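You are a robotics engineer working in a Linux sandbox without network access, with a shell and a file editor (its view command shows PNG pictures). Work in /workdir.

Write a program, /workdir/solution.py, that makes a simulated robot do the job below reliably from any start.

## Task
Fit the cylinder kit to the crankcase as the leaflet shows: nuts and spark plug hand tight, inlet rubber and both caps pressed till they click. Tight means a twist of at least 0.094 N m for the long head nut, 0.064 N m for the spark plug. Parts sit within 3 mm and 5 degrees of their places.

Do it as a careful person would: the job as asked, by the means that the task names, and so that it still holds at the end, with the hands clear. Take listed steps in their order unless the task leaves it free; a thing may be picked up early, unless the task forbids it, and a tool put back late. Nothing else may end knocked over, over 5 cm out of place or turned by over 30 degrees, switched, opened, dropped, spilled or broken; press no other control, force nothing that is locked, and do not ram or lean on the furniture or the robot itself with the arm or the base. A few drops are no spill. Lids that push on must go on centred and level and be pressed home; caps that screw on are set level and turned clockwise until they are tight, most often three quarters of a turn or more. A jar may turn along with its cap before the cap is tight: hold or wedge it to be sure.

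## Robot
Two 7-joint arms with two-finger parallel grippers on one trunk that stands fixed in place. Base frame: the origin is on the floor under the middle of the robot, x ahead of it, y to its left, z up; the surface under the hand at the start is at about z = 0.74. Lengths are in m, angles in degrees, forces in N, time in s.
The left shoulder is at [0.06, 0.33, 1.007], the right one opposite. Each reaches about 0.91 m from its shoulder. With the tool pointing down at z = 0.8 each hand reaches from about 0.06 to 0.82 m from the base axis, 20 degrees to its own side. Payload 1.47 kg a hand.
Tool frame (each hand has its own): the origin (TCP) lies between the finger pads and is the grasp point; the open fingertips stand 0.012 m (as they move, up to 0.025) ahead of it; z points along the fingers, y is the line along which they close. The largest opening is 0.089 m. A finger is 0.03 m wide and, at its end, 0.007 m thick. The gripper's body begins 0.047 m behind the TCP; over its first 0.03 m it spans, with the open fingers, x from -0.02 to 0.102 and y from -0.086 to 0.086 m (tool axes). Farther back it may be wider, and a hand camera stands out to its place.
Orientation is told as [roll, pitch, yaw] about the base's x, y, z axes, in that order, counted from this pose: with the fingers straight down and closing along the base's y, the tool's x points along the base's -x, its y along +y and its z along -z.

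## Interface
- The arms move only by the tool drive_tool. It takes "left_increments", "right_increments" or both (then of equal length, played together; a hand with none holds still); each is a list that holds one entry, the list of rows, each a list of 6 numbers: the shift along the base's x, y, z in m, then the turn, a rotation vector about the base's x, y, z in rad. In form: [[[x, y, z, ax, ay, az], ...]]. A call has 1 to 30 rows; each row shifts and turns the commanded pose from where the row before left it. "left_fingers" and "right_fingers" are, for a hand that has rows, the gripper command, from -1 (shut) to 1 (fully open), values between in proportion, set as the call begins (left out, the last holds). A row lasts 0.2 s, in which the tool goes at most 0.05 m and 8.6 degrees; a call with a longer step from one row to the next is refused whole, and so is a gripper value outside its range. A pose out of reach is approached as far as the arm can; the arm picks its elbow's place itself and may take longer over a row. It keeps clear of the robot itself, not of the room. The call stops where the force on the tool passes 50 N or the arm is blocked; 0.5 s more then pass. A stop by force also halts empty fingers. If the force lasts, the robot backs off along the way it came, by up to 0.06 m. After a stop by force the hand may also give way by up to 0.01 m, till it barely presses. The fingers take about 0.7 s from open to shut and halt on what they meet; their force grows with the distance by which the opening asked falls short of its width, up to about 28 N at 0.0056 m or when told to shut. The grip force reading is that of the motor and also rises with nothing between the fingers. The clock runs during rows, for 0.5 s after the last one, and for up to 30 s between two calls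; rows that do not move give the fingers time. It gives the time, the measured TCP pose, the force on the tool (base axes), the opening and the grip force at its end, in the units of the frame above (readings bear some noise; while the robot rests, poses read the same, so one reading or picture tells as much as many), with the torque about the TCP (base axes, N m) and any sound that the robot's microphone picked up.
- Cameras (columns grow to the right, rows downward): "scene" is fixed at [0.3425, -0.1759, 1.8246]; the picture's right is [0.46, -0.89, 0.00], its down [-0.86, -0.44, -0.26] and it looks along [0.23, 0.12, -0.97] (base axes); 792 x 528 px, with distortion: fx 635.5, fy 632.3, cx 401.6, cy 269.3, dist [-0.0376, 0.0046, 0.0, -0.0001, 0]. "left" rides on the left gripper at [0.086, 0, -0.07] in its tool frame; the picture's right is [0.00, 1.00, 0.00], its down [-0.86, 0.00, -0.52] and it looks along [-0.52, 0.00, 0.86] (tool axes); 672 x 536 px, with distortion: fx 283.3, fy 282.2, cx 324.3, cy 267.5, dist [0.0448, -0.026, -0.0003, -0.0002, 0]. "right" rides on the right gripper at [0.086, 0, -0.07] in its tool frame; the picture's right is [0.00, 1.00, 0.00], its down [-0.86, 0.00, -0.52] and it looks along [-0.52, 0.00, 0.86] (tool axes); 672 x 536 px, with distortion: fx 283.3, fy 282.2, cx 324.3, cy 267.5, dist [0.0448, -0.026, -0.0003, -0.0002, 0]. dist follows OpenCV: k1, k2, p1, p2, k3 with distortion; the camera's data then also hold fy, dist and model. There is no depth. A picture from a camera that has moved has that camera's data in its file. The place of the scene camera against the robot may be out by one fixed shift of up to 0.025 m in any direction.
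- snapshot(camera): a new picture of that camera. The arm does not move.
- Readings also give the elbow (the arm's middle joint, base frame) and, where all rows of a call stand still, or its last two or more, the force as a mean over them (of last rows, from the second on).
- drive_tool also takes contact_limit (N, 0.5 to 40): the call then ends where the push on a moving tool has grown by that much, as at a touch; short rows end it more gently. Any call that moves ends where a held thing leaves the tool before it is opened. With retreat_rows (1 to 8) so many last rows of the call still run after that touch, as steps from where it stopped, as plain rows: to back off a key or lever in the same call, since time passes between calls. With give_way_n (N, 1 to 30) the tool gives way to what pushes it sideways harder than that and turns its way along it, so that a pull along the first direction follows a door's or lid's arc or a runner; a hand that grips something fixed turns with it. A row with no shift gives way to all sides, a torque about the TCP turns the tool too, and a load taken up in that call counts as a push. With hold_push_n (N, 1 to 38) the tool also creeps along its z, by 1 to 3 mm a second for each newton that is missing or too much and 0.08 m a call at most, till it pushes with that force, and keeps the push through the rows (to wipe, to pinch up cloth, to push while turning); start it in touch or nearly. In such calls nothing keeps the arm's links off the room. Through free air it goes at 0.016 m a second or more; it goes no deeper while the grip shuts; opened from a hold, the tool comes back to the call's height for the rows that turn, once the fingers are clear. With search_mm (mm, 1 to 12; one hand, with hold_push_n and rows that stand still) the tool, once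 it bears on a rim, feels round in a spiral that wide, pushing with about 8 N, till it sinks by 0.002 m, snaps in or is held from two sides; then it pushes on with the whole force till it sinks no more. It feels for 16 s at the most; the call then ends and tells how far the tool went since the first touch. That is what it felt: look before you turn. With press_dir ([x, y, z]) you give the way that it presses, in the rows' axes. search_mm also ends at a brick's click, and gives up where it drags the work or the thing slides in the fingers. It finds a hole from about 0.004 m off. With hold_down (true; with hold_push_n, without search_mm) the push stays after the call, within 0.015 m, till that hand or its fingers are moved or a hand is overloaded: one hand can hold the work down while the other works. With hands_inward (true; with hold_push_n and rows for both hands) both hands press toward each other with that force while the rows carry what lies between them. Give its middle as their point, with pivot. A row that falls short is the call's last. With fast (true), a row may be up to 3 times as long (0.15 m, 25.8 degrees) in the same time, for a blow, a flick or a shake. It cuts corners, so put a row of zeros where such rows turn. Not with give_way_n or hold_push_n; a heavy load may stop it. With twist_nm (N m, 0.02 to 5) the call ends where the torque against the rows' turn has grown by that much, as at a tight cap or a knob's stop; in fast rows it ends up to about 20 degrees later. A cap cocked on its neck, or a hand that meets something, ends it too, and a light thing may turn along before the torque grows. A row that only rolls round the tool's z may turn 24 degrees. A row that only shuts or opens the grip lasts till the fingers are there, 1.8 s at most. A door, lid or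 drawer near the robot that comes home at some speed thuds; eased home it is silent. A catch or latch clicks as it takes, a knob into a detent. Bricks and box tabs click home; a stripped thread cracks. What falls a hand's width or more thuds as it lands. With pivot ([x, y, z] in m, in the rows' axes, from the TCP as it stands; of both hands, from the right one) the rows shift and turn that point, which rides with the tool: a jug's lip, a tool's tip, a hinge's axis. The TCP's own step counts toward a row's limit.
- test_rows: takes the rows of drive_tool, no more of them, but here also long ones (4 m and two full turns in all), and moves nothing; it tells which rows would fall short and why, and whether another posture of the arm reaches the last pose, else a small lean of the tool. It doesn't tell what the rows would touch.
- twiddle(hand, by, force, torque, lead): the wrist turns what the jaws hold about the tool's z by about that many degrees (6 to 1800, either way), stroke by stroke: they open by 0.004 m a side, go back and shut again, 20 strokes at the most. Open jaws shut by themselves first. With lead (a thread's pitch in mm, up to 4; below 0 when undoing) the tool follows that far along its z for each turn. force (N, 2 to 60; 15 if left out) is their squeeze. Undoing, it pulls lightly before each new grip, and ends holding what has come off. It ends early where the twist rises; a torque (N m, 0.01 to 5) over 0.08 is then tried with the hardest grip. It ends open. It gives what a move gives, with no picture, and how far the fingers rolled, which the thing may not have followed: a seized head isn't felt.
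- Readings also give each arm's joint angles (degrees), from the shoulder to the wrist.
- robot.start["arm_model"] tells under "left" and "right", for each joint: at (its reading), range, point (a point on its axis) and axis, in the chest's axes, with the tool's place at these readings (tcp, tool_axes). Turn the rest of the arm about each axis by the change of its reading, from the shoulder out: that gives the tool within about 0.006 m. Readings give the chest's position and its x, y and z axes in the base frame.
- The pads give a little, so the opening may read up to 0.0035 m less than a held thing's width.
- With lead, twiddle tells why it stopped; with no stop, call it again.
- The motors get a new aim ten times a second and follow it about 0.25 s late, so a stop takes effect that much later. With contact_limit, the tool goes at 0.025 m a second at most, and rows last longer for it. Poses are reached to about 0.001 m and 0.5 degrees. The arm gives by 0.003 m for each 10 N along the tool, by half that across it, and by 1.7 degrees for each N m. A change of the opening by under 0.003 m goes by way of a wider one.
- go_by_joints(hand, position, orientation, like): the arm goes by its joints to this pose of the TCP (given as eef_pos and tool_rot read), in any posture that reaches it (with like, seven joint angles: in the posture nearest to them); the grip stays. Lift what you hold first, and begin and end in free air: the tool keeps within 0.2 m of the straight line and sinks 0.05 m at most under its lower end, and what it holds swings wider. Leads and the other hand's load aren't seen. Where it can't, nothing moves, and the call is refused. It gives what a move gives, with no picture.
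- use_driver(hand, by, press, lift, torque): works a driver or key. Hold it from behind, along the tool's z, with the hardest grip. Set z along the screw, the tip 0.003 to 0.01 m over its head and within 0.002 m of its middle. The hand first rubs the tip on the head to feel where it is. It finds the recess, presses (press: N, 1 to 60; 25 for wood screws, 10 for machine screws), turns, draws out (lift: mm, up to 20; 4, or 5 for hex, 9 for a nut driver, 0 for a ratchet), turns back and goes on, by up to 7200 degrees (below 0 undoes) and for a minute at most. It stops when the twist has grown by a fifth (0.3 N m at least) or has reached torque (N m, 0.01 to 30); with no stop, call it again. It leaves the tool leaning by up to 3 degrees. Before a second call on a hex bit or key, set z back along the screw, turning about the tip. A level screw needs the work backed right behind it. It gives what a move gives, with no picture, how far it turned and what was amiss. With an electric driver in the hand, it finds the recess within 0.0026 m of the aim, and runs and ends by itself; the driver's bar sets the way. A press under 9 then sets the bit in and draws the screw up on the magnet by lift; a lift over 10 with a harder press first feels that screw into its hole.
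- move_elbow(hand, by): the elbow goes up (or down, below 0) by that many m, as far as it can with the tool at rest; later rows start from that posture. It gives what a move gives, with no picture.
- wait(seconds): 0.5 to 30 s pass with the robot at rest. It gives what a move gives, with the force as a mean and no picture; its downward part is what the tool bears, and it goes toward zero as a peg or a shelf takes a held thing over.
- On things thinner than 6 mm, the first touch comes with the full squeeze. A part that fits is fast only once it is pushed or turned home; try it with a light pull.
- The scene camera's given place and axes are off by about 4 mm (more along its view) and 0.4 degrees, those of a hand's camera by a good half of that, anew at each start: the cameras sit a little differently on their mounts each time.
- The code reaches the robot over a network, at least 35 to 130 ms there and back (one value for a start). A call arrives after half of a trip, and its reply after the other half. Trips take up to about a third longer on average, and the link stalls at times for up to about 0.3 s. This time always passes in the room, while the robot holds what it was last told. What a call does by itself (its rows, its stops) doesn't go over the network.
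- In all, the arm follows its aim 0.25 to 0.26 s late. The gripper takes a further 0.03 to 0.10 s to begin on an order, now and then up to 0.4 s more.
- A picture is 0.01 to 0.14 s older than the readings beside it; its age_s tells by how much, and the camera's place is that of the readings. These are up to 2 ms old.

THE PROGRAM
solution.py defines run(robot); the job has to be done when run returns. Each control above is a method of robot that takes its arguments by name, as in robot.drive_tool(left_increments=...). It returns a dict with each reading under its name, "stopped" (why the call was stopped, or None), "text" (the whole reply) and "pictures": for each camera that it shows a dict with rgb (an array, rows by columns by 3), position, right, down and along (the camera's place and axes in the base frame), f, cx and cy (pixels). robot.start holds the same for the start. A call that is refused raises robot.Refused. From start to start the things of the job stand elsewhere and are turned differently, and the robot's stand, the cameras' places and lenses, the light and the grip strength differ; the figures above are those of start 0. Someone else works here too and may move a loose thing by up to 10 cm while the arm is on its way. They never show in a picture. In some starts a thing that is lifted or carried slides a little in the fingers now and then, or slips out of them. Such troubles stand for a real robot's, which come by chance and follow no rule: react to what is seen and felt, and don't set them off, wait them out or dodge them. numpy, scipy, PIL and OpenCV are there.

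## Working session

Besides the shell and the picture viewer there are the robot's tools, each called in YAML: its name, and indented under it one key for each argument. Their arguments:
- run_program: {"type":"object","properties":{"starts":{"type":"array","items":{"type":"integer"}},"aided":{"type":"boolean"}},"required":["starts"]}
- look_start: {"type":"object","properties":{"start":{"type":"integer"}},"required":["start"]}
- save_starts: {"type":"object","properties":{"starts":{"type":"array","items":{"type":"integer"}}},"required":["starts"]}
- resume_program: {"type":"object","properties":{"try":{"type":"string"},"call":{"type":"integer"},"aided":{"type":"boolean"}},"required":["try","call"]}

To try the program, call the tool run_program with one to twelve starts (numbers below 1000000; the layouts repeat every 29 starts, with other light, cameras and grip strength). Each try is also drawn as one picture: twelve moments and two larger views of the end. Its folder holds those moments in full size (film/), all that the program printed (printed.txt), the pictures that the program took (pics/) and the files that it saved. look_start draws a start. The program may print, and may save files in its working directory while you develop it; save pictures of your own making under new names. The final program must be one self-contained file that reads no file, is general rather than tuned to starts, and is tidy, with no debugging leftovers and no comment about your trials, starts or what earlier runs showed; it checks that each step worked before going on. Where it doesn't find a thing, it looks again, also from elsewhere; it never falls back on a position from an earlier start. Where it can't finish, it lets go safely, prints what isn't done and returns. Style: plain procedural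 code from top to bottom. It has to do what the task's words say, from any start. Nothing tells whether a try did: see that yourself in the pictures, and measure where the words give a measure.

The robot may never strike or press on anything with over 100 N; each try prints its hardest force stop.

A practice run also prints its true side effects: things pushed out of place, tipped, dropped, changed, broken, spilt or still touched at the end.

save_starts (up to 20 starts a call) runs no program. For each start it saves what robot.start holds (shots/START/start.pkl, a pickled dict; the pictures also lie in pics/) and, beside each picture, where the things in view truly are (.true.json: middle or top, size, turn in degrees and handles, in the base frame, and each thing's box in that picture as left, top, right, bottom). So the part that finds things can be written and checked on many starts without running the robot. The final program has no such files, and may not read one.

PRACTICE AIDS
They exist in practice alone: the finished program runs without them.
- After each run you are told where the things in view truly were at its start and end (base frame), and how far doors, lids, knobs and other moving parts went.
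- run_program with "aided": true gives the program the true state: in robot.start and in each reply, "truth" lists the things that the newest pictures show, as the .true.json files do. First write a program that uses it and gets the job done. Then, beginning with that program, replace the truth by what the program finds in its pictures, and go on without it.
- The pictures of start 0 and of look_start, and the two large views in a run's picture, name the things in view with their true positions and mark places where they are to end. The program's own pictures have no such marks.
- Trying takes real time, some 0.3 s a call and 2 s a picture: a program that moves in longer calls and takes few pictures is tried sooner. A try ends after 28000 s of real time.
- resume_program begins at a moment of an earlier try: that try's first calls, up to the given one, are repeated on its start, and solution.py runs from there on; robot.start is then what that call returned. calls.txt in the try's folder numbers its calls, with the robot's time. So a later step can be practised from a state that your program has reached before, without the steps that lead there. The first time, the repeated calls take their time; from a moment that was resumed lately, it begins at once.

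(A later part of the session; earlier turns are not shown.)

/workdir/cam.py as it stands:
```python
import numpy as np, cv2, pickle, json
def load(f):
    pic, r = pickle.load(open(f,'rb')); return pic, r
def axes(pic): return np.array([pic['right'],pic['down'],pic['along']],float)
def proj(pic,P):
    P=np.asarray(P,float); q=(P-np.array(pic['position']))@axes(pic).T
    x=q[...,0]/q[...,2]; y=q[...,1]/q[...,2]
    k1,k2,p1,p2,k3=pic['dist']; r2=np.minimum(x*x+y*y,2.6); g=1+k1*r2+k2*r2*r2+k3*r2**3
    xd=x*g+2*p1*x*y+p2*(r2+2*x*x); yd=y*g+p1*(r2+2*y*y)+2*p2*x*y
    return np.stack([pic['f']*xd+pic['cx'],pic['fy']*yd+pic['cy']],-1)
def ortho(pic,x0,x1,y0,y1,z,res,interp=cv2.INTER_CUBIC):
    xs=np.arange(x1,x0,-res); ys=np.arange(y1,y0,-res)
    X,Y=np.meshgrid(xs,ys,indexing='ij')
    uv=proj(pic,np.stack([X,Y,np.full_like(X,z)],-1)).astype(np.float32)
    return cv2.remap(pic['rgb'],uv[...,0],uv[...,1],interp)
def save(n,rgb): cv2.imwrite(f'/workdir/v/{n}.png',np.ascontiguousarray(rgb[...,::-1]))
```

run_program:
  starts: [12,13,14,15,16,17,18,19,20,21,22,23]
  aided: true

```text
start 12: the program ran to its end; ended at 10 s after 10 calls; force stops 0; side effects: none; picture: runs/005_start12/film.png
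truly, at the start (base frame, m): crankcase stand middle [0.532, 0.004, 0.833], turned -167.0 degrees; hollow dowel middle [0.491, 0.292, 0.757], turned -57.0 degrees; hollow dowel middle [0.437, 0.407, 0.748], turned 31.0 degrees; green base gasket middle [0.534, 0.242, 0.758], turned -91.0 degrees; cylinder barrel middle [0.655, 0.247, 0.791], turned -91.0 degrees; copper head gasket middle [0.587, 0.355, 0.758], turned -91.0 degrees; cylinder head middle [0.762, -0.353, 0.759], turned 114.0 degrees; head washer middle [0.495, -0.16, 0.758], turned -90.0 degrees; head washer middle [0.495, -0.202, 0.758], turned -90.0 degrees; head washer middle [0.495, -0.244, 0.758], turned -90.0 degrees; head washer middle [0.495, -0.286, 0.758], turned -90.0 degrees; reed valve block middle [0.43, 0.336, 0.756], turned -180.0 degrees; long head nut middle [0.498, -0.37, 0.746], turned 180.0 degrees; long head nut middle [0.717, -0.188, 0.762], turned 108.0 degrees; long head nut middle [0.423, -0.249, 0.753], turned 167.0 degrees; long head nut middle [0.441, -0.336, 0.746], turned -142.0 degrees
truly, at the end (base frame, m): crankcase stand middle [0.532, 0.004, 0.833], turned -167.0 degrees; hollow dowel middle [0.491, 0.292, 0.757], turned -57.0 degrees; hollow dowel middle [0.437, 0.407, 0.748], turned 31.0 degrees; green base gasket middle [0.534, 0.242, 0.758], turned -91.0 degrees; cylinder barrel middle [0.655, 0.247, 0.791], turned -91.0 degrees; copper head gasket middle [0.587, 0.355, 0.758], turned -91.0 degrees; cylinder head middle [0.762, -0.353, 0.759], turned 114.0 degrees; head washer middle [0.495, -0.16, 0.758], turned -90.0 degrees; head washer middle [0.495, -0.202, 0.758], turned -90.0 degrees; head washer middle [0.495, -0.244, 0.758], turned -90.0 degrees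; head washer middle [0.495, -0.286, 0.758], turned -90.0 degrees; reed valve block middle [0.43, 0.336, 0.756], turned -180.0 degrees; long head nut middle [0.498, -0.37, 0.746], turned 180.0 degrees; long head nut middle [0.717, -0.188, 0.762], turned 108.0 degrees; long head nut middle [0.423, -0.249, 0.753], turned 167.0 degrees; long head nut middle [0.441, -0.336, 0.746], turned -142.0 degrees

start 13: the program ran to its end; ended at 9 s after 10 calls; force stops 0; side effects: none; picture: runs/005_start13/film.png
truly, at the start (base frame, m): crankcase stand middle [0.566, 0.051, 0.833], turned -87.0 degrees; hollow dowel middle [0.385, 0.087, 0.748], turned 145.0 degrees; hollow dowel middle [0.438, 0.125, 0.748], turned -161.0 degrees; green base gasket middle [0.457, 0.232, 0.758], turned -88.0 degrees; cylinder barrel middle [0.577, 0.244, 0.791], turned -88.0 degrees; copper head gasket middle [0.503, 0.348, 0.758], turned -88.0 degrees; cylinder head middle [0.678, -0.15, 0.765], turned 169.0 degrees; head washer middle [0.445, -0.11, 0.758], turned -90.0 degrees; head washer middle [0.445, -0.152, 0.758], turned -90.0 degrees; head washer middle [0.445, -0.194, 0.758], turned -90.0 degrees; head washer middle [0.445, -0.236, 0.758], turned -90.0 degrees; reed valve block middle [0.623, 0.378, 0.765], turned -44.0 degrees; long head nut middle [0.688, 0.012, 0.753], turned -162.0 degrees; long head nut middle [0.408, 0.046, 0.753], turned -110.0 degrees; long head nut middle [0.379, -0.065, 0.753], turned -155.0 degrees; long head nut middle [0.422, -0.009, 0.753], turned 56.0 degrees
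truly, at the end (base frame, m): crankcase stand middle [0.566, 0.051, 0.833], turned -87.0 degrees; hollow dowel middle [0.385, 0.087, 0.748], turned 145.0 degrees; hollow dowel middle [0.438, 0.125, 0.748], turned -161.0 degrees; green base gasket middle [0.457, 0.232, 0.758], turned -88.0 degrees; cylinder barrel middle [0.577, 0.244, 0.791], turned -88.0 degrees; copper head gasket middle [0.503, 0.348, 0.758], turned -88.0 degrees; cylinder head middle [0.678, -0.15, 0.765], turned 169.0 degrees; head washer middle [0.445, -0.11, 0.758], turned -90.0 degrees; head washer middle [0.445, -0.152, 0.758], turned -90.0 degrees; head washer middle [0.445, -0.194, 0.758], turned -90.0 degrees; head washer middle [0.445, -0.236, 0.758], turned -90.0 degrees; reed valve block middle [0.623, 0.378, 0.765], turned -44.0 degrees; long head nut middle [0.688, 0.012, 0.753], turned -162.0 degrees; long head nut middle [0.408, 0.046, 0.753], turned -110.0 degrees; long head nut middle [0.379, -0.065, 0.753], turned -155.0 degrees; long head nut middle [0.422, -0.009, 0.753], turned 56.0 degrees

start 14: the program ran to its end; ended at 8 s after 10 calls; force stops 0; side effects: none; picture: runs/005_start14/film.png
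truly, at the start (base frame, m): crankcase stand middle [0.515, -0.009, 0.833], turned -16.0 degrees; hollow dowel middle [0.709, 0.405, 0.748], turned 45.0 degrees; hollow dowel middle [0.369, -0.035, 0.748], turned 159.0 degrees; green base gasket middle [0.453, 0.165, 0.758], turned -84.0 degrees; cylinder barrel middle [0.612, 0.249, 0.791], turned -11.0 degrees; copper head gasket middle [0.491, 0.283, 0.758], turned -84.0 degrees; cylinder head middle [0.714, -0.291, 0.76], turned 160.0 degrees; head washer middle [0.445, -0.16, 0.758], turned -90.0 degrees; head washer middle [0.445, -0.202, 0.758], turned -90.0 degrees; head washer middle [0.445, -0.244, 0.758], turned -90.0 degrees; head washer middle [0.445, -0.286, 0.758], turned -90.0 degrees; reed valve block middle [0.418, 0.403, 0.756], turned 72.0 degrees; long head nut middle [0.382, -0.138, 0.753], turned -23.0 degrees; long head nut middle [0.676, -0.094, 0.753], turned -80.0 degrees; long head nut middle [0.68, -0.385, 0.753], turned -21.0 degrees; long head nut middle [0.443, -0.392, 0.753], turned 57.0 degrees
truly, at the end (base frame, m): crankcase stand middle [0.515, -0.009, 0.833], turned -16.0 degrees; hollow dowel middle [0.709, 0.405, 0.748], turned 45.0 degrees; hollow dowel middle [0.369, -0.035, 0.748], turned 159.0 degrees; green base gasket middle [0.453, 0.165, 0.758], turned -84.0 degrees; cylinder barrel middle [0.612, 0.249, 0.791], turned -11.0 degrees; copper head gasket middle [0.491, 0.283, 0.758], turned -84.0 degrees; cylinder head middle [0.714, -0.291, 0.76], turned 160.0 degrees; head washer middle [0.445, -0.16, 0.758], turned -90.0 degrees; head washer middle [0.445, -0.202, 0.758], turned -90.0 degrees; head washer middle [0.445, -0.244, 0.758], turned -90.0 degrees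; head washer middle [0.445, -0.286, 0.758], turned -90.0 degrees; reed valve block middle [0.418, 0.403, 0.756], turned 72.0 degrees; long head nut middle [0.382, -0.138, 0.753], turned -23.0 degrees; long head nut middle [0.676, -0.094, 0.753], turned -80.0 degrees; long head nut middle [0.68, -0.385, 0.753], turned -21.0 degrees; long head nut middle [0.443, -0.392, 0.753], turned 57.0 degrees

start 15: the program ran to its end; ended at 9 s after 10 calls; force stops 0; side effects: none; picture: runs/005_start15/film.png
truly, at the start (base frame, m): crankcase stand middle [0.615, -0.034, 0.833], turned 128.0 degrees; hollow dowel middle [0.41, 0.344, 0.748], turned -57.0 degrees; hollow dowel middle [0.681, 0.351, 0.748], turned -178.0 degrees; green base gasket middle [0.468, 0.16, 0.758], turned -90.0 degrees; cylinder barrel middle [0.664, 0.16, 0.791], turned 98.0 degrees; copper head gasket middle [0.518, 0.274, 0.758], turned -90.0 degrees; cylinder head middle [0.524, -0.434, 0.759], turned 58.0 degrees; head washer middle [0.445, -0.21, 0.758], turned -90.0 degrees; head washer middle [0.445, -0.252, 0.758], turned -90.0 degrees; head washer middle [0.445, -0.294, 0.758], turned -90.0 degrees; head washer middle [0.445, -0.336, 0.758], turned -90.0 degrees; reed valve block middle [0.388, 0.29, 0.756], turned 127.0 degrees; long head nut middle [0.545, -0.235, 0.762], turned -73.0 degrees; long head nut middle [0.395, -0.109, 0.753], turned -69.0 degrees; long head nut middle [0.784, -0.259, 0.753], turned -86.0 degrees; long head nut middle [0.827, -0.333, 0.753], turned 13.0 degrees
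truly, at the end (base frame, m): crankcase stand middle [0.615, -0.034, 0.833], turned 128.0 degrees; hollow dowel middle [0.41, 0.344, 0.748], turned -57.0 degrees; hollow dowel middle [0.681, 0.351, 0.748], turned -178.0 degrees; green base gasket middle [0.468, 0.16, 0.758], turned -90.0 degrees; cylinder barrel middle [0.664, 0.16, 0.791], turned 98.0 degrees; copper head gasket middle [0.518, 0.274, 0.758], turned -90.0 degrees; cylinder head middle [0.524, -0.434, 0.759], turned 58.0 degrees; head washer middle [0.445, -0.21, 0.758], turned -90.0 degrees; head washer middle [0.445, -0.252, 0.758], turned -90.0 degrees; head washer middle [0.445, -0.294, 0.758], turned -90.0 degrees; head washer middle [0.445, -0.336, 0.758], turned -90.0 degrees; reed valve block middle [0.388, 0.29, 0.756], turned 127.0 degrees; long head nut middle [0.545, -0.235, 0.762], turned -73.0 degrees; long head nut middle [0.395, -0.109, 0.753], turned -69.0 degrees; long head nut middle [0.784, -0.259, 0.753], turned -86.0 degrees; long head nut middle [0.827, -0.333, 0.753], turned 13.0 degrees

start 16: the program ran to its end; ended at 9 s after 10 calls; force stops 0; side effects: none; picture: runs/005_start16/film.png
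truly, at the start (base frame, m): crankcase stand middle [0.404, 0.022, 0.833], turned -85.0 degrees; hollow dowel middle [0.652, 0.148, 0.744], turned 62.0 degrees; hollow dowel middle [0.33, 0.34, 0.748], turned -127.0 degrees; green base gasket middle [0.418, 0.21, 0.758], turned -90.0 degrees; cylinder barrel middle [0.603, 0.057, 0.782], turned 41.0 degrees; copper head gasket middle [0.468, 0.324, 0.758], turned -90.0 degrees; cylinder head middle [0.459, -0.227, 0.768], turned 111.0 degrees; head washer middle [0.407, -0.146, 0.758], turned -94.0 degrees; head washer middle [0.404, -0.188, 0.758], turned -94.0 degrees; head washer middle [0.401, -0.23, 0.758], turned -94.0 degrees; head washer middle [0.398, -0.271, 0.758], turned -94.0 degrees; reed valve block middle [0.33, 0.228, 0.756], turned 138.0 degrees; long head nut middle [0.355, -0.21, 0.746], turned -93.0 degrees; long head nut middle [0.512, 0.037, 0.753], turned -117.0 degrees; long head nut middle [0.6, -0.331, 0.762], turned 65.0 degrees; long head nut middle [0.522, -0.136, 0.762], turned 41.0 degrees
truly, at the end (base frame, m): crankcase stand middle [0.404, 0.022, 0.833], turned -85.0 degrees; hollow dowel middle [0.652, 0.148, 0.744], turned 62.0 degrees; hollow dowel middle [0.33, 0.34, 0.748], turned -127.0 degrees; green base gasket middle [0.418, 0.21, 0.758], turned -90.0 degrees; cylinder barrel middle [0.603, 0.057, 0.782], turned 41.0 degrees; copper head gasket middle [0.468, 0.324, 0.758], turned -90.0 degrees; cylinder head middle [0.459, -0.227, 0.768], turned 111.0 degrees; head washer middle [0.407, -0.146, 0.758], turned -94.0 degrees; head washer middle [0.404, -0.188, 0.758], turned -94.0 degrees; head washer middle [0.401, -0.23, 0.758], turned -94.0 degrees; head washer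 middle [0.398, -0.271, 0.758], turned -94.0 degrees; reed valve block middle [0.33, 0.228, 0.756], turned 138.0 degrees; long head nut middle [0.355, -0.21, 0.746], turned -93.0 degrees; long head nut middle [0.512, 0.037, 0.753], turned -117.0 degrees; long head nut middle [0.6, -0.331, 0.762], turned 65.0 degrees; long head nut middle [0.522, -0.136, 0.762], turned 41.0 degrees

start 17: the program ran to its end; ended at 8 s after 10 calls; force stops 0; side effects: none; picture: runs/005_start17/film.png
truly, at the start (base frame, m): crankcase stand middle [0.559, 0.026, 0.833], turned -175.0 degrees; hollow dowel middle [0.739, 0.436, 0.748], turned -97.0 degrees; hollow dowel middle [0.63, 0.433, 0.748], turned -132.0 degrees; green base gasket middle [0.378, 0.267, 0.758], turned -90.0 degrees; cylinder barrel middle [0.498, 0.273, 0.791], turned -90.0 degrees; copper head gasket middle [0.428, 0.381, 0.758], turned -90.0 degrees; cylinder head middle [0.699, -0.288, 0.753], turned -88.0 degrees; head washer middle [0.395, -0.11, 0.758], turned -90.0 degrees; head washer middle [0.395, -0.152, 0.758], turned -90.0 degrees; head washer middle [0.395, -0.194, 0.758], turned -90.0 degrees; head washer middle [0.395, -0.236, 0.758], turned -90.0 degrees; reed valve block middle [0.316, 0.443, 0.756], turned -135.0 degrees; long head nut middle [0.411, 0.083, 0.753], turned 73.0 degrees; long head nut middle [0.617, -0.145, 0.762], turned 125.0 degrees; long head nut middle [0.514, -0.346, 0.753], turned -106.0 degrees; long head nut middle [0.577, -0.235, 0.762], turned 110.0 degrees
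truly, at the end (base frame, m): crankcase stand middle [0.559, 0.026, 0.833], turned -175.0 degrees; hollow dowel middle [0.739, 0.436, 0.748], turned -97.0 degrees; hollow dowel middle [0.63, 0.433, 0.748], turned -132.0 degrees; green base gasket middle [0.378, 0.267, 0.758], turned -90.0 degrees; cylinder barrel middle [0.498, 0.273, 0.791], turned -90.0 degrees; copper head gasket middle [0.428, 0.381, 0.758], turned -90.0 degrees; cylinder head middle [0.699, -0.288, 0.753], turned -88.0 degrees; head washer middle [0.395, -0.11, 0.758], turned -90.0 degrees; head washer middle [0.395, -0.152, 0.758], turned -90.0 degrees; head washer middle [0.395, -0.194, 0.758], turned -90.0 degrees; head washer middle [0.395, -0.236, 0.758], turned -90.0 degrees; reed valve block middle [0.316, 0.443, 0.756], turned -135.0 degrees; long head nut middle [0.411, 0.083, 0.753], turned 73.0 degrees; long head nut middle [0.617, -0.145, 0.762], turned 125.0 degrees; long head nut middle [0.514, -0.346, 0.753], turned -106.0 degrees; spark plug middle [0.524, -0.168, 0.781], turned 175.0 degrees

start 18: the program ran to its end; ended at 10 s after 10 calls; force stops 0; side effects: none; picture: runs/005_start18/film.png
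truly, at the start (base frame, m): crankcase stand middle [0.463, -0.044, 0.833], turned -86.0 degrees; hollow dowel middle [0.329, 0.305, 0.748], turned -12.0 degrees; hollow dowel middle [0.339, 0.254, 0.748], turned 40.0 degrees; green base gasket middle [0.418, 0.16, 0.758], turned -90.0 degrees; cylinder barrel middle [0.601, 0.128, 0.791], turned 96.0 degrees; copper head gasket middle [0.468, 0.274, 0.758], turned -90.0 degrees; cylinder head middle [0.615, -0.244, 0.767], turned 40.0 degrees; head washer middle [0.395, -0.21, 0.758], turned -90.0 degrees; head washer middle [0.395, -0.252, 0.758], turned -90.0 degrees; head washer middle [0.395, -0.294, 0.758], turned -90.0 degrees; head washer middle [0.395, -0.336, 0.758], turned -90.0 degrees; reed valve block middle [0.345, 0.133, 0.756], turned -61.0 degrees; long head nut middle [0.347, -0.351, 0.746], turned -85.0 degrees; long head nut middle [0.643, -0.039, 0.753], turned -69.0 degrees; long head nut middle [0.461, -0.252, 0.762], turned -13.0 degrees; long head nut middle [0.52, -0.325, 0.762], turned 119.0 degrees
truly, at the end (base frame, m): crankcase stand middle [0.463, -0.044, 0.833], turned -86.0 degrees; hollow dowel middle [0.329, 0.305, 0.748], turned -12.0 degrees; hollow dowel middle [0.339, 0.254, 0.748], turned 40.0 degrees; green base gasket middle [0.418, 0.16, 0.758], turned -90.0 degrees; cylinder barrel middle [0.601, 0.128, 0.791], turned 96.0 degrees; copper head gasket middle [0.468, 0.274, 0.758], turned -90.0 degrees; cylinder head middle [0.615, -0.244, 0.767], turned 40.0 degrees; head washer middle [0.395, -0.21, 0.758], turned -90.0 degrees; head washer middle [0.395, -0.252, 0.758], turned -90.0 degrees; head washer middle [0.395, -0.294, 0.758], turned -90.0 degrees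; head washer middle [0.395, -0.336, 0.758], turned -90.0 degrees; reed valve block middle [0.345, 0.133, 0.756], turned -61.0 degrees; long head nut middle [0.347, -0.351, 0.746], turned -85.0 degrees; long head nut middle [0.643, -0.039, 0.753], turned -69.0 degrees; long head nut middle [0.461, -0.252, 0.762], turned -13.0 degrees; long head nut middle [0.52, -0.325, 0.762], turned 119.0 degrees

start 19: the program ran to its end; ended at 9 s after 10 calls; force stops 0; side effects: none; picture: runs/005_start19/film.png
truly, at the start (base frame, m): crankcase stand middle [0.658, 0.012, 0.833], turned -67.0 degrees; hollow dowel middle [0.662, 0.417, 0.748], turned -56.0 degrees; hollow dowel middle [0.698, 0.163, 0.744], turned 6.0 degrees; green base gasket middle [0.507, 0.231, 0.758], turned -90.0 degrees; cylinder barrel middle [0.627, 0.237, 0.791], turned -90.0 degrees; copper head gasket middle [0.557, 0.345, 0.758], turned -90.0 degrees; cylinder head middle [0.737, -0.163, 0.763], turned -176.0 degrees; head washer middle [0.495, -0.169, 0.758], turned -88.0 degrees; head washer middle [0.497, -0.211, 0.758], turned -88.0 degrees; head washer middle [0.498, -0.253, 0.758], turned -88.0 degrees; head washer middle [0.499, -0.295, 0.758], turned -88.0 degrees; reed valve block middle [0.767, 0.21, 0.758], turned 144.0 degrees; long head nut middle [0.47, -0.043, 0.753], turned 114.0 degrees; long head nut middle [0.472, 0.076, 0.753], turned 21.0 degrees; long head nut middle [0.602, -0.442, 0.753], turned 94.0 degrees; long head nut middle [0.496, -0.354, 0.762], turned -171.0 degrees
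truly, at the end (base frame, m): crankcase stand middle [0.658, 0.012, 0.833], turned -67.0 degrees; hollow dowel middle [0.662, 0.417, 0.748], turned -56.0 degrees; hollow dowel middle [0.698, 0.163, 0.744], turned 6.0 degrees; green base gasket middle [0.507, 0.231, 0.758], turned -90.0 degrees; cylinder barrel middle [0.627, 0.237, 0.791], turned -90.0 degrees; copper head gasket middle [0.557, 0.345, 0.758], turned -90.0 degrees; cylinder head middle [0.737, -0.163, 0.763], turned -176.0 degrees; head washer middle [0.495, -0.169, 0.758], turned -88.0 degrees; head washer middle [0.497, -0.211, 0.758], turned -88.0 degrees; head washer middle [0.498, -0.253, 0.758], turned -88.0 degrees; head washer middle [0.499, -0.295, 0.758], turned -88.0 degrees; reed valve block middle [0.767, 0.21, 0.758], turned 144.0 degrees; long head nut middle [0.47, -0.043, 0.753], turned 114.0 degrees; long head nut middle [0.472, 0.076, 0.753], turned 21.0 degrees; long head nut middle [0.602, -0.442, 0.753], turned 94.0 degrees; long head nut middle [0.496, -0.354, 0.762], turned -171.0 degrees

start 20: the program ran to its end; ended at 10 s after 10 calls; force stops 0; side effects: none; picture: runs/005_start20/film.png
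truly, at the start (base frame, m): crankcase stand middle [0.498, -0.004, 0.833], turned -85.0 degrees; hollow dowel middle [0.355, 0.275, 0.757], turned 18.0 degrees; hollow dowel middle [0.432, 0.399, 0.748], turned -173.0 degrees; green base gasket middle [0.408, 0.207, 0.758], turned -89.0 degrees; cylinder barrel middle [0.598, 0.257, 0.791], turned -32.0 degrees; copper head gasket middle [0.456, 0.322, 0.758], turned -89.0 degrees; cylinder head middle [0.543, -0.179, 0.767], turned -24.0 degrees; head washer middle [0.395, -0.16, 0.758], turned -90.0 degrees; head washer middle [0.395, -0.202, 0.758], turned -90.0 degrees; head washer middle [0.395, -0.244, 0.758], turned -90.0 degrees; head washer middle [0.395, -0.286, 0.758], turned -90.0 degrees; reed valve block middle [0.56, 0.369, 0.765], turned -89.0 degrees; long head nut middle [0.325, -0.214, 0.753], turned -136.0 degrees; long head nut middle [0.324, -0.047, 0.753], turned 165.0 degrees; long head nut middle [0.675, -0.133, 0.753], turned 23.0 degrees; long head nut middle [0.337, 0.038, 0.753], turned -88.0 degrees
truly, at the end (base frame, m): crankcase stand middle [0.498, -0.004, 0.833], turned -85.0 degrees; hollow dowel middle [0.355, 0.275, 0.757], turned 18.0 degrees; hollow dowel middle [0.432, 0.399, 0.748], turned -173.0 degrees; green base gasket middle [0.408, 0.207, 0.758], turned -89.0 degrees; cylinder barrel middle [0.598, 0.257, 0.791], turned -32.0 degrees; copper head gasket middle [0.456, 0.322, 0.758], turned -89.0 degrees; cylinder head middle [0.543, -0.179, 0.767], turned -24.0 degrees; head washer middle [0.395, -0.16, 0.758], turned -90.0 degrees; head washer middle [0.395, -0.202, 0.758], turned -90.0 degrees; head washer middle [0.395, -0.244, 0.758], turned -90.0 degrees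; head washer middle [0.395, -0.286, 0.758], turned -90.0 degrees; reed valve block middle [0.56, 0.369, 0.765], turned -89.0 degrees; long head nut middle [0.325, -0.214, 0.753], turned -136.0 degrees; long head nut middle [0.324, -0.047, 0.753], turned 165.0 degrees; long head nut middle [0.675, -0.133, 0.753], turned 23.0 degrees; long head nut middle [0.337, 0.038, 0.753], turned -88.0 degrees

start 21: the program ran to its end; ended at 9 s after 10 calls; force stops 0; side effects: none; picture: runs/005_start21/film.png
truly, at the start (base frame, m): crankcase stand middle [0.561, 0.102, 0.833], turned 39.0 degrees; hollow dowel middle [0.511, 0.477, 0.748], turned 8.0 degrees; hollow dowel middle [0.435, 0.315, 0.748], turned 40.0 degrees; green base gasket middle [0.521, 0.297, 0.758], turned -90.0 degrees; cylinder barrel middle [0.68, 0.332, 0.791], turned -84.0 degrees; copper head gasket middle [0.571, 0.411, 0.758], turned -90.0 degrees; cylinder head middle [0.678, -0.093, 0.768], turned -90.0 degrees; head washer middle [0.495, -0.06, 0.758], turned -90.0 degrees; head washer middle [0.495, -0.102, 0.758], turned -90.0 degrees; head washer middle [0.495, -0.144, 0.758], turned -90.0 degrees; head washer middle [0.495, -0.186, 0.758], turned -90.0 degrees; reed valve block middle [0.61, 0.522, 0.756], turned 154.0 degrees; long head nut middle [0.743, -0.327, 0.753], turned -177.0 degrees; long head nut middle [0.65, -0.239, 0.762], turned 127.0 degrees; long head nut middle [0.572, -0.18, 0.762], turned 162.0 degrees; long head nut middle [0.751, 0.095, 0.753], turned -118.0 degrees
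truly, at the end (base frame, m): crankcase stand middle [0.561, 0.102, 0.833], turned 39.0 degrees; hollow dowel middle [0.511, 0.477, 0.748], turned 8.0 degrees; hollow dowel middle [0.435, 0.315, 0.748], turned 40.0 degrees; green base gasket middle [0.521, 0.297, 0.758], turned -90.0 degrees; cylinder barrel middle [0.68, 0.332, 0.791], turned -84.0 degrees; copper head gasket middle [0.571, 0.411, 0.758], turned -90.0 degrees; cylinder head middle [0.678, -0.093, 0.768], turned -90.0 degrees; head washer middle [0.495, -0.06, 0.758], turned -90.0 degrees; head washer middle [0.495, -0.102, 0.758], turned -90.0 degrees; head washer middle [0.495, -0.144, 0.758], turned -90.0 degrees; head washer middle [0.495, -0.186, 0.758], turned -90.0 degrees; reed valve block middle [0.61, 0.522, 0.756], turned 154.0 degrees; long head nut middle [0.743, -0.327, 0.753], turned -177.0 degrees; long head nut middle [0.572, -0.18, 0.762], turned 162.0 degrees; long head nut middle [0.751, 0.095, 0.753], turned -118.0 degrees; spark plug middle [0.486, -0.306, 0.749], turned 82.0 degrees

start 22: the program ran to its end; ended at 8 s after 10 calls; force stops 0; side effects: none; picture: runs/005_start22/film.png
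truly, at the start (base frame, m): crankcase stand middle [0.489, 0.121, 0.833], turned 105.0 degrees; hollow dowel middle [0.319, 0.265, 0.757], turned -172.0 degrees; hollow dowel middle [0.571, 0.259, 0.757], turned 122.0 degrees; green base gasket middle [0.358, 0.315, 0.758], turned -92.0 degrees; cylinder barrel middle [0.325, 0.064, 0.782], turned 177.0 degrees; copper head gasket middle [0.412, 0.427, 0.758], turned -92.0 degrees; cylinder head middle [0.464, -0.06, 0.766], turned 9.0 degrees; head washer middle [0.345, -0.06, 0.758], turned -90.0 degrees; head washer middle [0.345, -0.102, 0.758], turned -90.0 degrees; head washer middle [0.345, -0.144, 0.758], turned -90.0 degrees; head washer middle [0.345, -0.186, 0.758], turned -90.0 degrees; reed valve block middle [0.607, 0.468, 0.756], turned -109.0 degrees; long head nut middle [0.358, -0.22, 0.762], turned -151.0 degrees; long head nut middle [0.424, -0.269, 0.753], turned -123.0 degrees; long head nut middle [0.468, -0.24, 0.762], turned -68.0 degrees; long head nut middle [0.428, -0.338, 0.753], turned -58.0 degrees
truly, at the end (base frame, m): crankcase stand middle [0.489, 0.121, 0.833], turned 105.0 degrees; hollow dowel middle [0.319, 0.265, 0.757], turned -172.0 degrees; hollow dowel middle [0.571, 0.259, 0.757], turned 122.0 degrees; green base gasket middle [0.358, 0.315, 0.758], turned -92.0 degrees; cylinder barrel middle [0.325, 0.064, 0.782], turned 177.0 degrees; copper head gasket middle [0.412, 0.427, 0.758], turned -92.0 degrees; cylinder head middle [0.464, -0.06, 0.766], turned 9.0 degrees; head washer middle [0.345, -0.06, 0.758], turned -90.0 degrees; head washer middle [0.345, -0.102, 0.758], turned -90.0 degrees; head washer middle [0.345, -0.144, 0.758], turned -90.0 degrees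; head washer middle [0.345, -0.186, 0.758], turned -90.0 degrees; reed valve block middle [0.607, 0.468, 0.756], turned -109.0 degrees; long head nut middle [0.358, -0.22, 0.762], turned -151.0 degrees; long head nut middle [0.424, -0.269, 0.753], turned -123.0 degrees; long head nut middle [0.428, -0.338, 0.753], turned -58.0 degrees; spark plug middle [0.498, -0.298, 0.772], turned -147.0 degrees

start 23: the program ran to its end; ended at 8 s after 10 calls; force stops 0; side effects: none; picture: runs/005_start23/film.png
truly, at the start (base frame, m): crankcase stand middle [0.657, 0.17, 0.833], turned -94.0 degrees; hollow dowel middle [0.413, 0.428, 0.748], turned -15.0 degrees; hollow dowel middle [0.711, 0.384, 0.757], turned -89.0 degrees; green base gasket middle [0.499, 0.357, 0.758], turned -92.0 degrees; cylinder barrel middle [0.62, 0.36, 0.791], turned -92.0 degrees; copper head gasket middle [0.552, 0.469, 0.758], turned -92.0 degrees; cylinder head middle [0.635, -0.076, 0.768], turned -67.0 degrees; head washer middle [0.46, -0.023, 0.758], turned -88.0 degrees; head washer middle [0.461, -0.065, 0.758], turned -88.0 degrees; head washer middle [0.463, -0.107, 0.758], turned -88.0 degrees; head washer middle [0.465, -0.149, 0.758], turned -88.0 degrees; reed valve block middle [0.488, 0.282, 0.756], turned 117.0 degrees; long head nut middle [0.53, 0.189, 0.753], turned -28.0 degrees; long head nut middle [0.76, -0.134, 0.753], turned -153.0 degrees; long head nut middle [0.501, -0.071, 0.762], turned 62.0 degrees; long head nut middle [0.778, 0.065, 0.753], turned 11.0 degrees
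truly, at the end (base frame, m): crankcase stand middle [0.657, 0.17, 0.833], turned -94.0 degrees; hollow dowel middle [0.413, 0.428, 0.748], turned -15.0 degrees; hollow dowel middle [0.711, 0.384, 0.757], turned -89.0 degrees; green base gasket middle [0.499, 0.357, 0.758], turned -92.0 degrees; cylinder barrel middle [0.62, 0.36, 0.791], turned -92.0 degrees; copper head gasket middle [0.552, 0.469, 0.758], turned -92.0 degrees; cylinder head middle [0.635, -0.076, 0.768], turned -67.0 degrees; head washer middle [0.46, -0.023, 0.758], turned -88.0 degrees; head washer middle [0.461, -0.065, 0.758], turned -88.0 degrees; head washer middle [0.463, -0.107, 0.758], turned -88.0 degrees; head washer middle [0.465, -0.149, 0.758], turned -88.0 degrees; reed valve block middle [0.488, 0.282, 0.756], turned 117.0 degrees; long head nut middle [0.53, 0.189, 0.753], turned -28.0 degrees; long head nut middle [0.76, -0.134, 0.753], turned -153.0 degrees; long head nut middle [0.501, -0.071, 0.762], turned 62.0 degrees; long head nut middle [0.778, 0.065, 0.753], turned 11.0 degrees
```

run_program:
  starts: [24,25,26,27,28]
  aided: true

```text
start 24: the program ran to its end; ended at 9 s after 10 calls; force stops 0; side effects: none; picture: runs/006_start24/film.png
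truly, at the start (base frame, m): crankcase stand middle [0.536, 0.034, 0.833], turned -85.0 degrees; hollow dowel middle [0.329, 0.348, 0.748], turned -80.0 degrees; hollow dowel middle [0.364, 0.031, 0.748], turned -149.0 degrees; green base gasket middle [0.418, 0.265, 0.758], turned -97.0 degrees; cylinder barrel middle [0.538, 0.257, 0.791], turned -97.0 degrees; copper head gasket middle [0.481, 0.372, 0.758], turned -97.0 degrees; cylinder head middle [0.704, -0.35, 0.753], turned -27.0 degrees; head washer middle [0.395, -0.16, 0.758], turned -90.0 degrees; head washer middle [0.395, -0.202, 0.758], turned -90.0 degrees; head washer middle [0.395, -0.244, 0.758], turned -90.0 degrees; head washer middle [0.395, -0.286, 0.758], turned -90.0 degrees; reed valve block middle [0.585, 0.362, 0.76], turned 82.0 degrees; long head nut middle [0.738, -0.226, 0.753], turned 110.0 degrees; long head nut middle [0.425, 0.035, 0.753], turned -132.0 degrees; long head nut middle [0.333, -0.176, 0.753], turned -34.0 degrees; long head nut middle [0.355, -0.346, 0.753], turned 85.0 degrees
truly, at the end (base frame, m): crankcase stand middle [0.536, 0.034, 0.833], turned -85.0 degrees; hollow dowel middle [0.329, 0.348, 0.748], turned -80.0 degrees; hollow dowel middle [0.364, 0.031, 0.748], turned -149.0 degrees; green base gasket middle [0.418, 0.265, 0.758], turned -97.0 degrees; cylinder barrel middle [0.538, 0.257, 0.791], turned -97.0 degrees; copper head gasket middle [0.481, 0.372, 0.758], turned -97.0 degrees; cylinder head middle [0.704, -0.35, 0.753], turned -27.0 degrees; head washer middle [0.395, -0.16, 0.758], turned -90.0 degrees; head washer middle [0.395, -0.202, 0.758], turned -90.0 degrees; head washer middle [0.395, -0.244, 0.758], turned -90.0 degrees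; head washer middle [0.395, -0.286, 0.758], turned -90.0 degrees; reed valve block middle [0.585, 0.362, 0.76], turned 82.0 degrees; long head nut middle [0.738, -0.226, 0.753], turned 110.0 degrees; long head nut middle [0.425, 0.035, 0.753], turned -132.0 degrees; long head nut middle [0.333, -0.176, 0.753], turned -34.0 degrees; long head nut middle [0.355, -0.346, 0.753], turned 85.0 degrees

start 25: the program ran to its end; ended at 9 s after 10 calls; force stops 0; side effects: none; picture: runs/006_start25/film.png
truly, at the start (base frame, m): crankcase stand middle [0.486, 0.142, 0.833], turned -179.0 degrees; hollow dowel middle [0.682, 0.278, 0.757], turned -60.0 degrees; hollow dowel middle [0.359, 0.415, 0.748], turned 89.0 degrees; green base gasket middle [0.476, 0.33, 0.758], turned -97.0 degrees; cylinder barrel middle [0.675, 0.357, 0.791], turned -2.0 degrees; copper head gasket middle [0.54, 0.437, 0.758], turned -97.0 degrees; cylinder head middle [0.673, -0.072, 0.766], turned 73.0 degrees; head washer middle [0.468, -0.051, 0.758], turned -94.0 degrees; head washer middle [0.465, -0.093, 0.758], turned -94.0 degrees; head washer middle [0.463, -0.134, 0.758], turned -94.0 degrees; head washer middle [0.46, -0.176, 0.758], turned -94.0 degrees; reed valve block middle [0.682, 0.115, 0.756], turned 175.0 degrees; long head nut middle [0.429, 0.03, 0.753], turned 90.0 degrees; long head nut middle [0.488, -0.219, 0.762], turned 59.0 degrees; long head nut middle [0.589, -0.068, 0.762], turned -99.0 degrees; long head nut middle [0.51, -0.327, 0.753], turned -129.0 degrees
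truly, at the end (base frame, m): crankcase stand middle [0.486, 0.142, 0.833], turned -179.0 degrees; hollow dowel middle [0.682, 0.278, 0.757], turned -60.0 degrees; hollow dowel middle [0.359, 0.415, 0.748], turned 89.0 degrees; green base gasket middle [0.476, 0.33, 0.758], turned -97.0 degrees; cylinder barrel middle [0.675, 0.357, 0.791], turned -2.0 degrees; copper head gasket middle [0.54, 0.437, 0.758], turned -97.0 degrees; cylinder head middle [0.673, -0.072, 0.766], turned 73.0 degrees; head washer middle [0.468, -0.051, 0.758], turned -94.0 degrees; head washer middle [0.465, -0.093, 0.758], turned -94.0 degrees; head washer middle [0.463, -0.134, 0.758], turned -94.0 degrees; head washer middle [0.46, -0.176, 0.758], turned -94.0 degrees; reed valve block middle [0.682, 0.115, 0.756], turned 175.0 degrees; long head nut middle [0.429, 0.03, 0.753], turned 90.0 degrees; long head nut middle [0.488, -0.219, 0.762], turned 59.0 degrees; long head nut middle [0.589, -0.068, 0.762], turned -99.0 degrees; long head nut middle [0.51, -0.327, 0.753], turned -129.0 degrees

start 26: the program ran to its end; ended at 10 s after 10 calls; force stops 0; side effects: none; picture: runs/006_start26/film.png
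truly, at the start (base frame, m): crankcase stand middle [0.349, 0.019, 0.833], turned 74.0 degrees; hollow dowel middle [0.286, 0.164, 0.748], turned 125.0 degrees; hollow dowel middle [0.525, 0.143, 0.748], turned 29.0 degrees; green base gasket middle [0.368, 0.21, 0.758], turned -90.0 degrees; cylinder barrel middle [0.627, 0.311, 0.784], turned 121.0 degrees; copper head gasket middle [0.418, 0.324, 0.758], turned -90.0 degrees; cylinder head middle [0.538, -0.151, 0.767], turned -90.0 degrees; head washer middle [0.345, -0.16, 0.758], turned -90.0 degrees; head washer middle [0.345, -0.202, 0.758], turned -90.0 degrees; head washer middle [0.345, -0.244, 0.758], turned -90.0 degrees; head washer middle [0.345, -0.286, 0.758], turned -90.0 degrees; reed valve block middle [0.34, 0.413, 0.758], turned -122.0 degrees; long head nut middle [0.586, -0.083, 0.753], turned -103.0 degrees; long head nut middle [0.558, -0.012, 0.753], turned 59.0 degrees; long head nut middle [0.617, -0.004, 0.753], turned 81.0 degrees; long head nut middle [0.603, -0.315, 0.753], turned 82.0 degrees
truly, at the end (base frame, m): crankcase stand middle [0.349, 0.019, 0.833], turned 74.0 degrees; hollow dowel middle [0.286, 0.164, 0.748], turned 125.0 degrees; hollow dowel middle [0.525, 0.143, 0.748], turned 29.0 degrees; green base gasket middle [0.368, 0.21, 0.758], turned -90.0 degrees; cylinder barrel middle [0.627, 0.311, 0.784], turned 121.0 degrees; copper head gasket middle [0.418, 0.324, 0.758], turned -90.0 degrees; cylinder head middle [0.538, -0.151, 0.767], turned -90.0 degrees; head washer middle [0.345, -0.16, 0.758], turned -90.0 degrees; head washer middle [0.345, -0.202, 0.758], turned -90.0 degrees; head washer middle [0.345, -0.244, 0.758], turned -90.0 degrees;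 head washer middle [0.345, -0.286, 0.758], turned -90.0 degrees; reed valve block middle [0.34, 0.413, 0.758], turned -122.0 degrees; long head nut middle [0.586, -0.083, 0.753], turned -103.0 degrees; long head nut middle [0.558, -0.012, 0.753], turned 59.0 degrees; long head nut middle [0.617, -0.004, 0.753], turned 81.0 degrees; long head nut middle [0.603, -0.315, 0.753], turned 82.0 degrees

start 27: the program ran to its end; ended at 10 s after 10 calls; force stops 0; side effects: none; picture: runs/006_start27/film.png
truly, at the start (base frame, m): crankcase stand middle [0.583, 0.098, 0.833], turned 25.0 degrees; hollow dowel middle [0.429, 0.191, 0.748], turned -37.0 degrees; hollow dowel middle [0.567, 0.504, 0.748], turned 130.0 degrees; green base gasket middle [0.518, 0.31, 0.758], turned -90.0 degrees; cylinder barrel middle [0.717, 0.3, 0.791], turned 159.0 degrees; copper head gasket middle [0.568, 0.424, 0.758], turned -90.0 degrees; cylinder head middle [0.81, -0.161, 0.753], turned -10.0 degrees; head washer middle [0.495, -0.06, 0.758], turned -90.0 degrees; head washer middle [0.495, -0.102, 0.758], turned -90.0 degrees; head washer middle [0.495, -0.144, 0.758], turned -90.0 degrees; head washer middle [0.495, -0.186, 0.758], turned -90.0 degrees; reed valve block middle [0.744, 0.16, 0.756], turned 13.0 degrees; long head nut middle [0.563, -0.218, 0.762], turned -94.0 degrees; long head nut middle [0.673, -0.094, 0.762], turned -166.0 degrees; long head nut middle [0.456, -0.135, 0.753], turned 98.0 degrees; long head nut middle [0.716, -0.101, 0.762], turned -2.0 degrees
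truly, at the end (base frame, m): crankcase stand middle [0.583, 0.098, 0.833], turned 25.0 degrees; hollow dowel middle [0.429, 0.191, 0.748], turned -37.0 degrees; hollow dowel middle [0.567, 0.504, 0.748], turned 130.0 degrees; green base gasket middle [0.518, 0.31, 0.758], turned -90.0 degrees; cylinder barrel middle [0.717, 0.3, 0.791], turned 159.0 degrees; copper head gasket middle [0.568, 0.424, 0.758], turned -90.0 degrees; cylinder head middle [0.81, -0.161, 0.753], turned -10.0 degrees; head washer middle [0.495, -0.06, 0.758], turned -90.0 degrees; head washer middle [0.495, -0.102, 0.758], turned -90.0 degrees; head washer middle [0.495, -0.144, 0.758], turned -90.0 degrees; head washer middle [0.495, -0.186, 0.758], turned -90.0 degrees; reed valve block middle [0.744, 0.16, 0.756], turned 13.0 degrees; long head nut middle [0.563, -0.218, 0.762], turned -94.0 degrees; long head nut middle [0.673, -0.094, 0.762], turned -166.0 degrees; long head nut middle [0.456, -0.135, 0.753], turned 98.0 degrees; long head nut middle [0.716, -0.101, 0.762], turned -2.0 degrees

start 28: the program ran to its end; ended at 9 s after 10 calls; force stops 0; side effects: none; picture: runs/006_start28/film.png
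truly, at the start (base frame, m): crankcase stand middle [0.426, 0.024, 0.833], turned 180.0 degrees; hollow dowel middle [0.622, 0.256, 0.757], turned 107.0 degrees; hollow dowel middle [0.355, 0.387, 0.744], turned -96.0 degrees; green base gasket middle [0.418, 0.26, 0.758], turned -90.0 degrees; cylinder barrel middle [0.697, 0.413, 0.782], turned -17.0 degrees; copper head gasket middle [0.468, 0.374, 0.758], turned -90.0 degrees; cylinder head middle [0.701, -0.298, 0.753], turned -98.0 degrees; head washer middle [0.395, -0.11, 0.758], turned -90.0 degrees; head washer middle [0.395, -0.152, 0.758], turned -90.0 degrees; head washer middle [0.395, -0.194, 0.758], turned -90.0 degrees; head washer middle [0.395, -0.236, 0.758], turned -90.0 degrees; reed valve block middle [0.324, 0.176, 0.756], turned 106.0 degrees; long head nut middle [0.628, -0.207, 0.762], turned 56.0 degrees; long head nut middle [0.49, -0.327, 0.753], turned 170.0 degrees; long head nut middle [0.531, 0.146, 0.753], turned 111.0 degrees; long head nut middle [0.565, -0.06, 0.746], turned -45.0 degrees
truly, at the end (base frame, m): crankcase stand middle [0.426, 0.024, 0.833], turned 180.0 degrees; hollow dowel middle [0.622, 0.256, 0.757], turned 107.0 degrees; hollow dowel middle [0.355, 0.387, 0.744], turned -96.0 degrees; green base gasket middle [0.418, 0.26, 0.758], turned -90.0 degrees; cylinder barrel middle [0.697, 0.413, 0.782], turned -17.0 degrees; copper head gasket middle [0.468, 0.374, 0.758], turned -90.0 degrees; cylinder head middle [0.701, -0.298, 0.753], turned -98.0 degrees; head washer middle [0.395, -0.11, 0.758], turned -90.0 degrees; head washer middle [0.395, -0.152, 0.758], turned -90.0 degrees; head washer middle [0.395, -0.194, 0.758], turned -90.0 degrees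; head washer middle [0.395, -0.236, 0.758], turned -90.0 degrees; reed valve block middle [0.324, 0.176, 0.756], turned 106.0 degrees; long head nut middle [0.628, -0.207, 0.762], turned 56.0 degrees; long head nut middle [0.49, -0.327, 0.753], turned 170.0 degrees; long head nut middle [0.531, 0.146, 0.753], turned 111.0 degrees; long head nut middle [0.565, -0.06, 0.746], turned -45.0 degrees
```

```bash
cd /workdir; cat > cat.py <<'E'
from cam import *
import glob
def rd(s): return [d for d in glob.glob(f'runs/00[456]_start{s}')][0]
def tile(s):
    a=load(rd(s)+'/sl1.pkl')[0]['rgb'][::-1,::-1][130:536,190:640]
    b=load(rd(s)+'/sr1.pkl')[0]['rgb'][::-1,::-1][130:536,30:560]
    t=np.ascontiguousarray(np.hstack([a,b])); cv2.putText(t,str(s),(5,400),0,1,(255,0,255),2); return t
if __name__=='__main__':
  for k,ss in enumerate([range(0,10),range(10,20),range(20,29)]):
    ts=[tile(s) for s in ss]
    if len(ts)%2: ts.append(ts[-1]*0)
    save(f'cat{k}',np.vstack([np.hstack(ts[i:i+2]) for i in range(0,len(ts),2)]))
E
python3 cat.py
```

```text
(no output)
```

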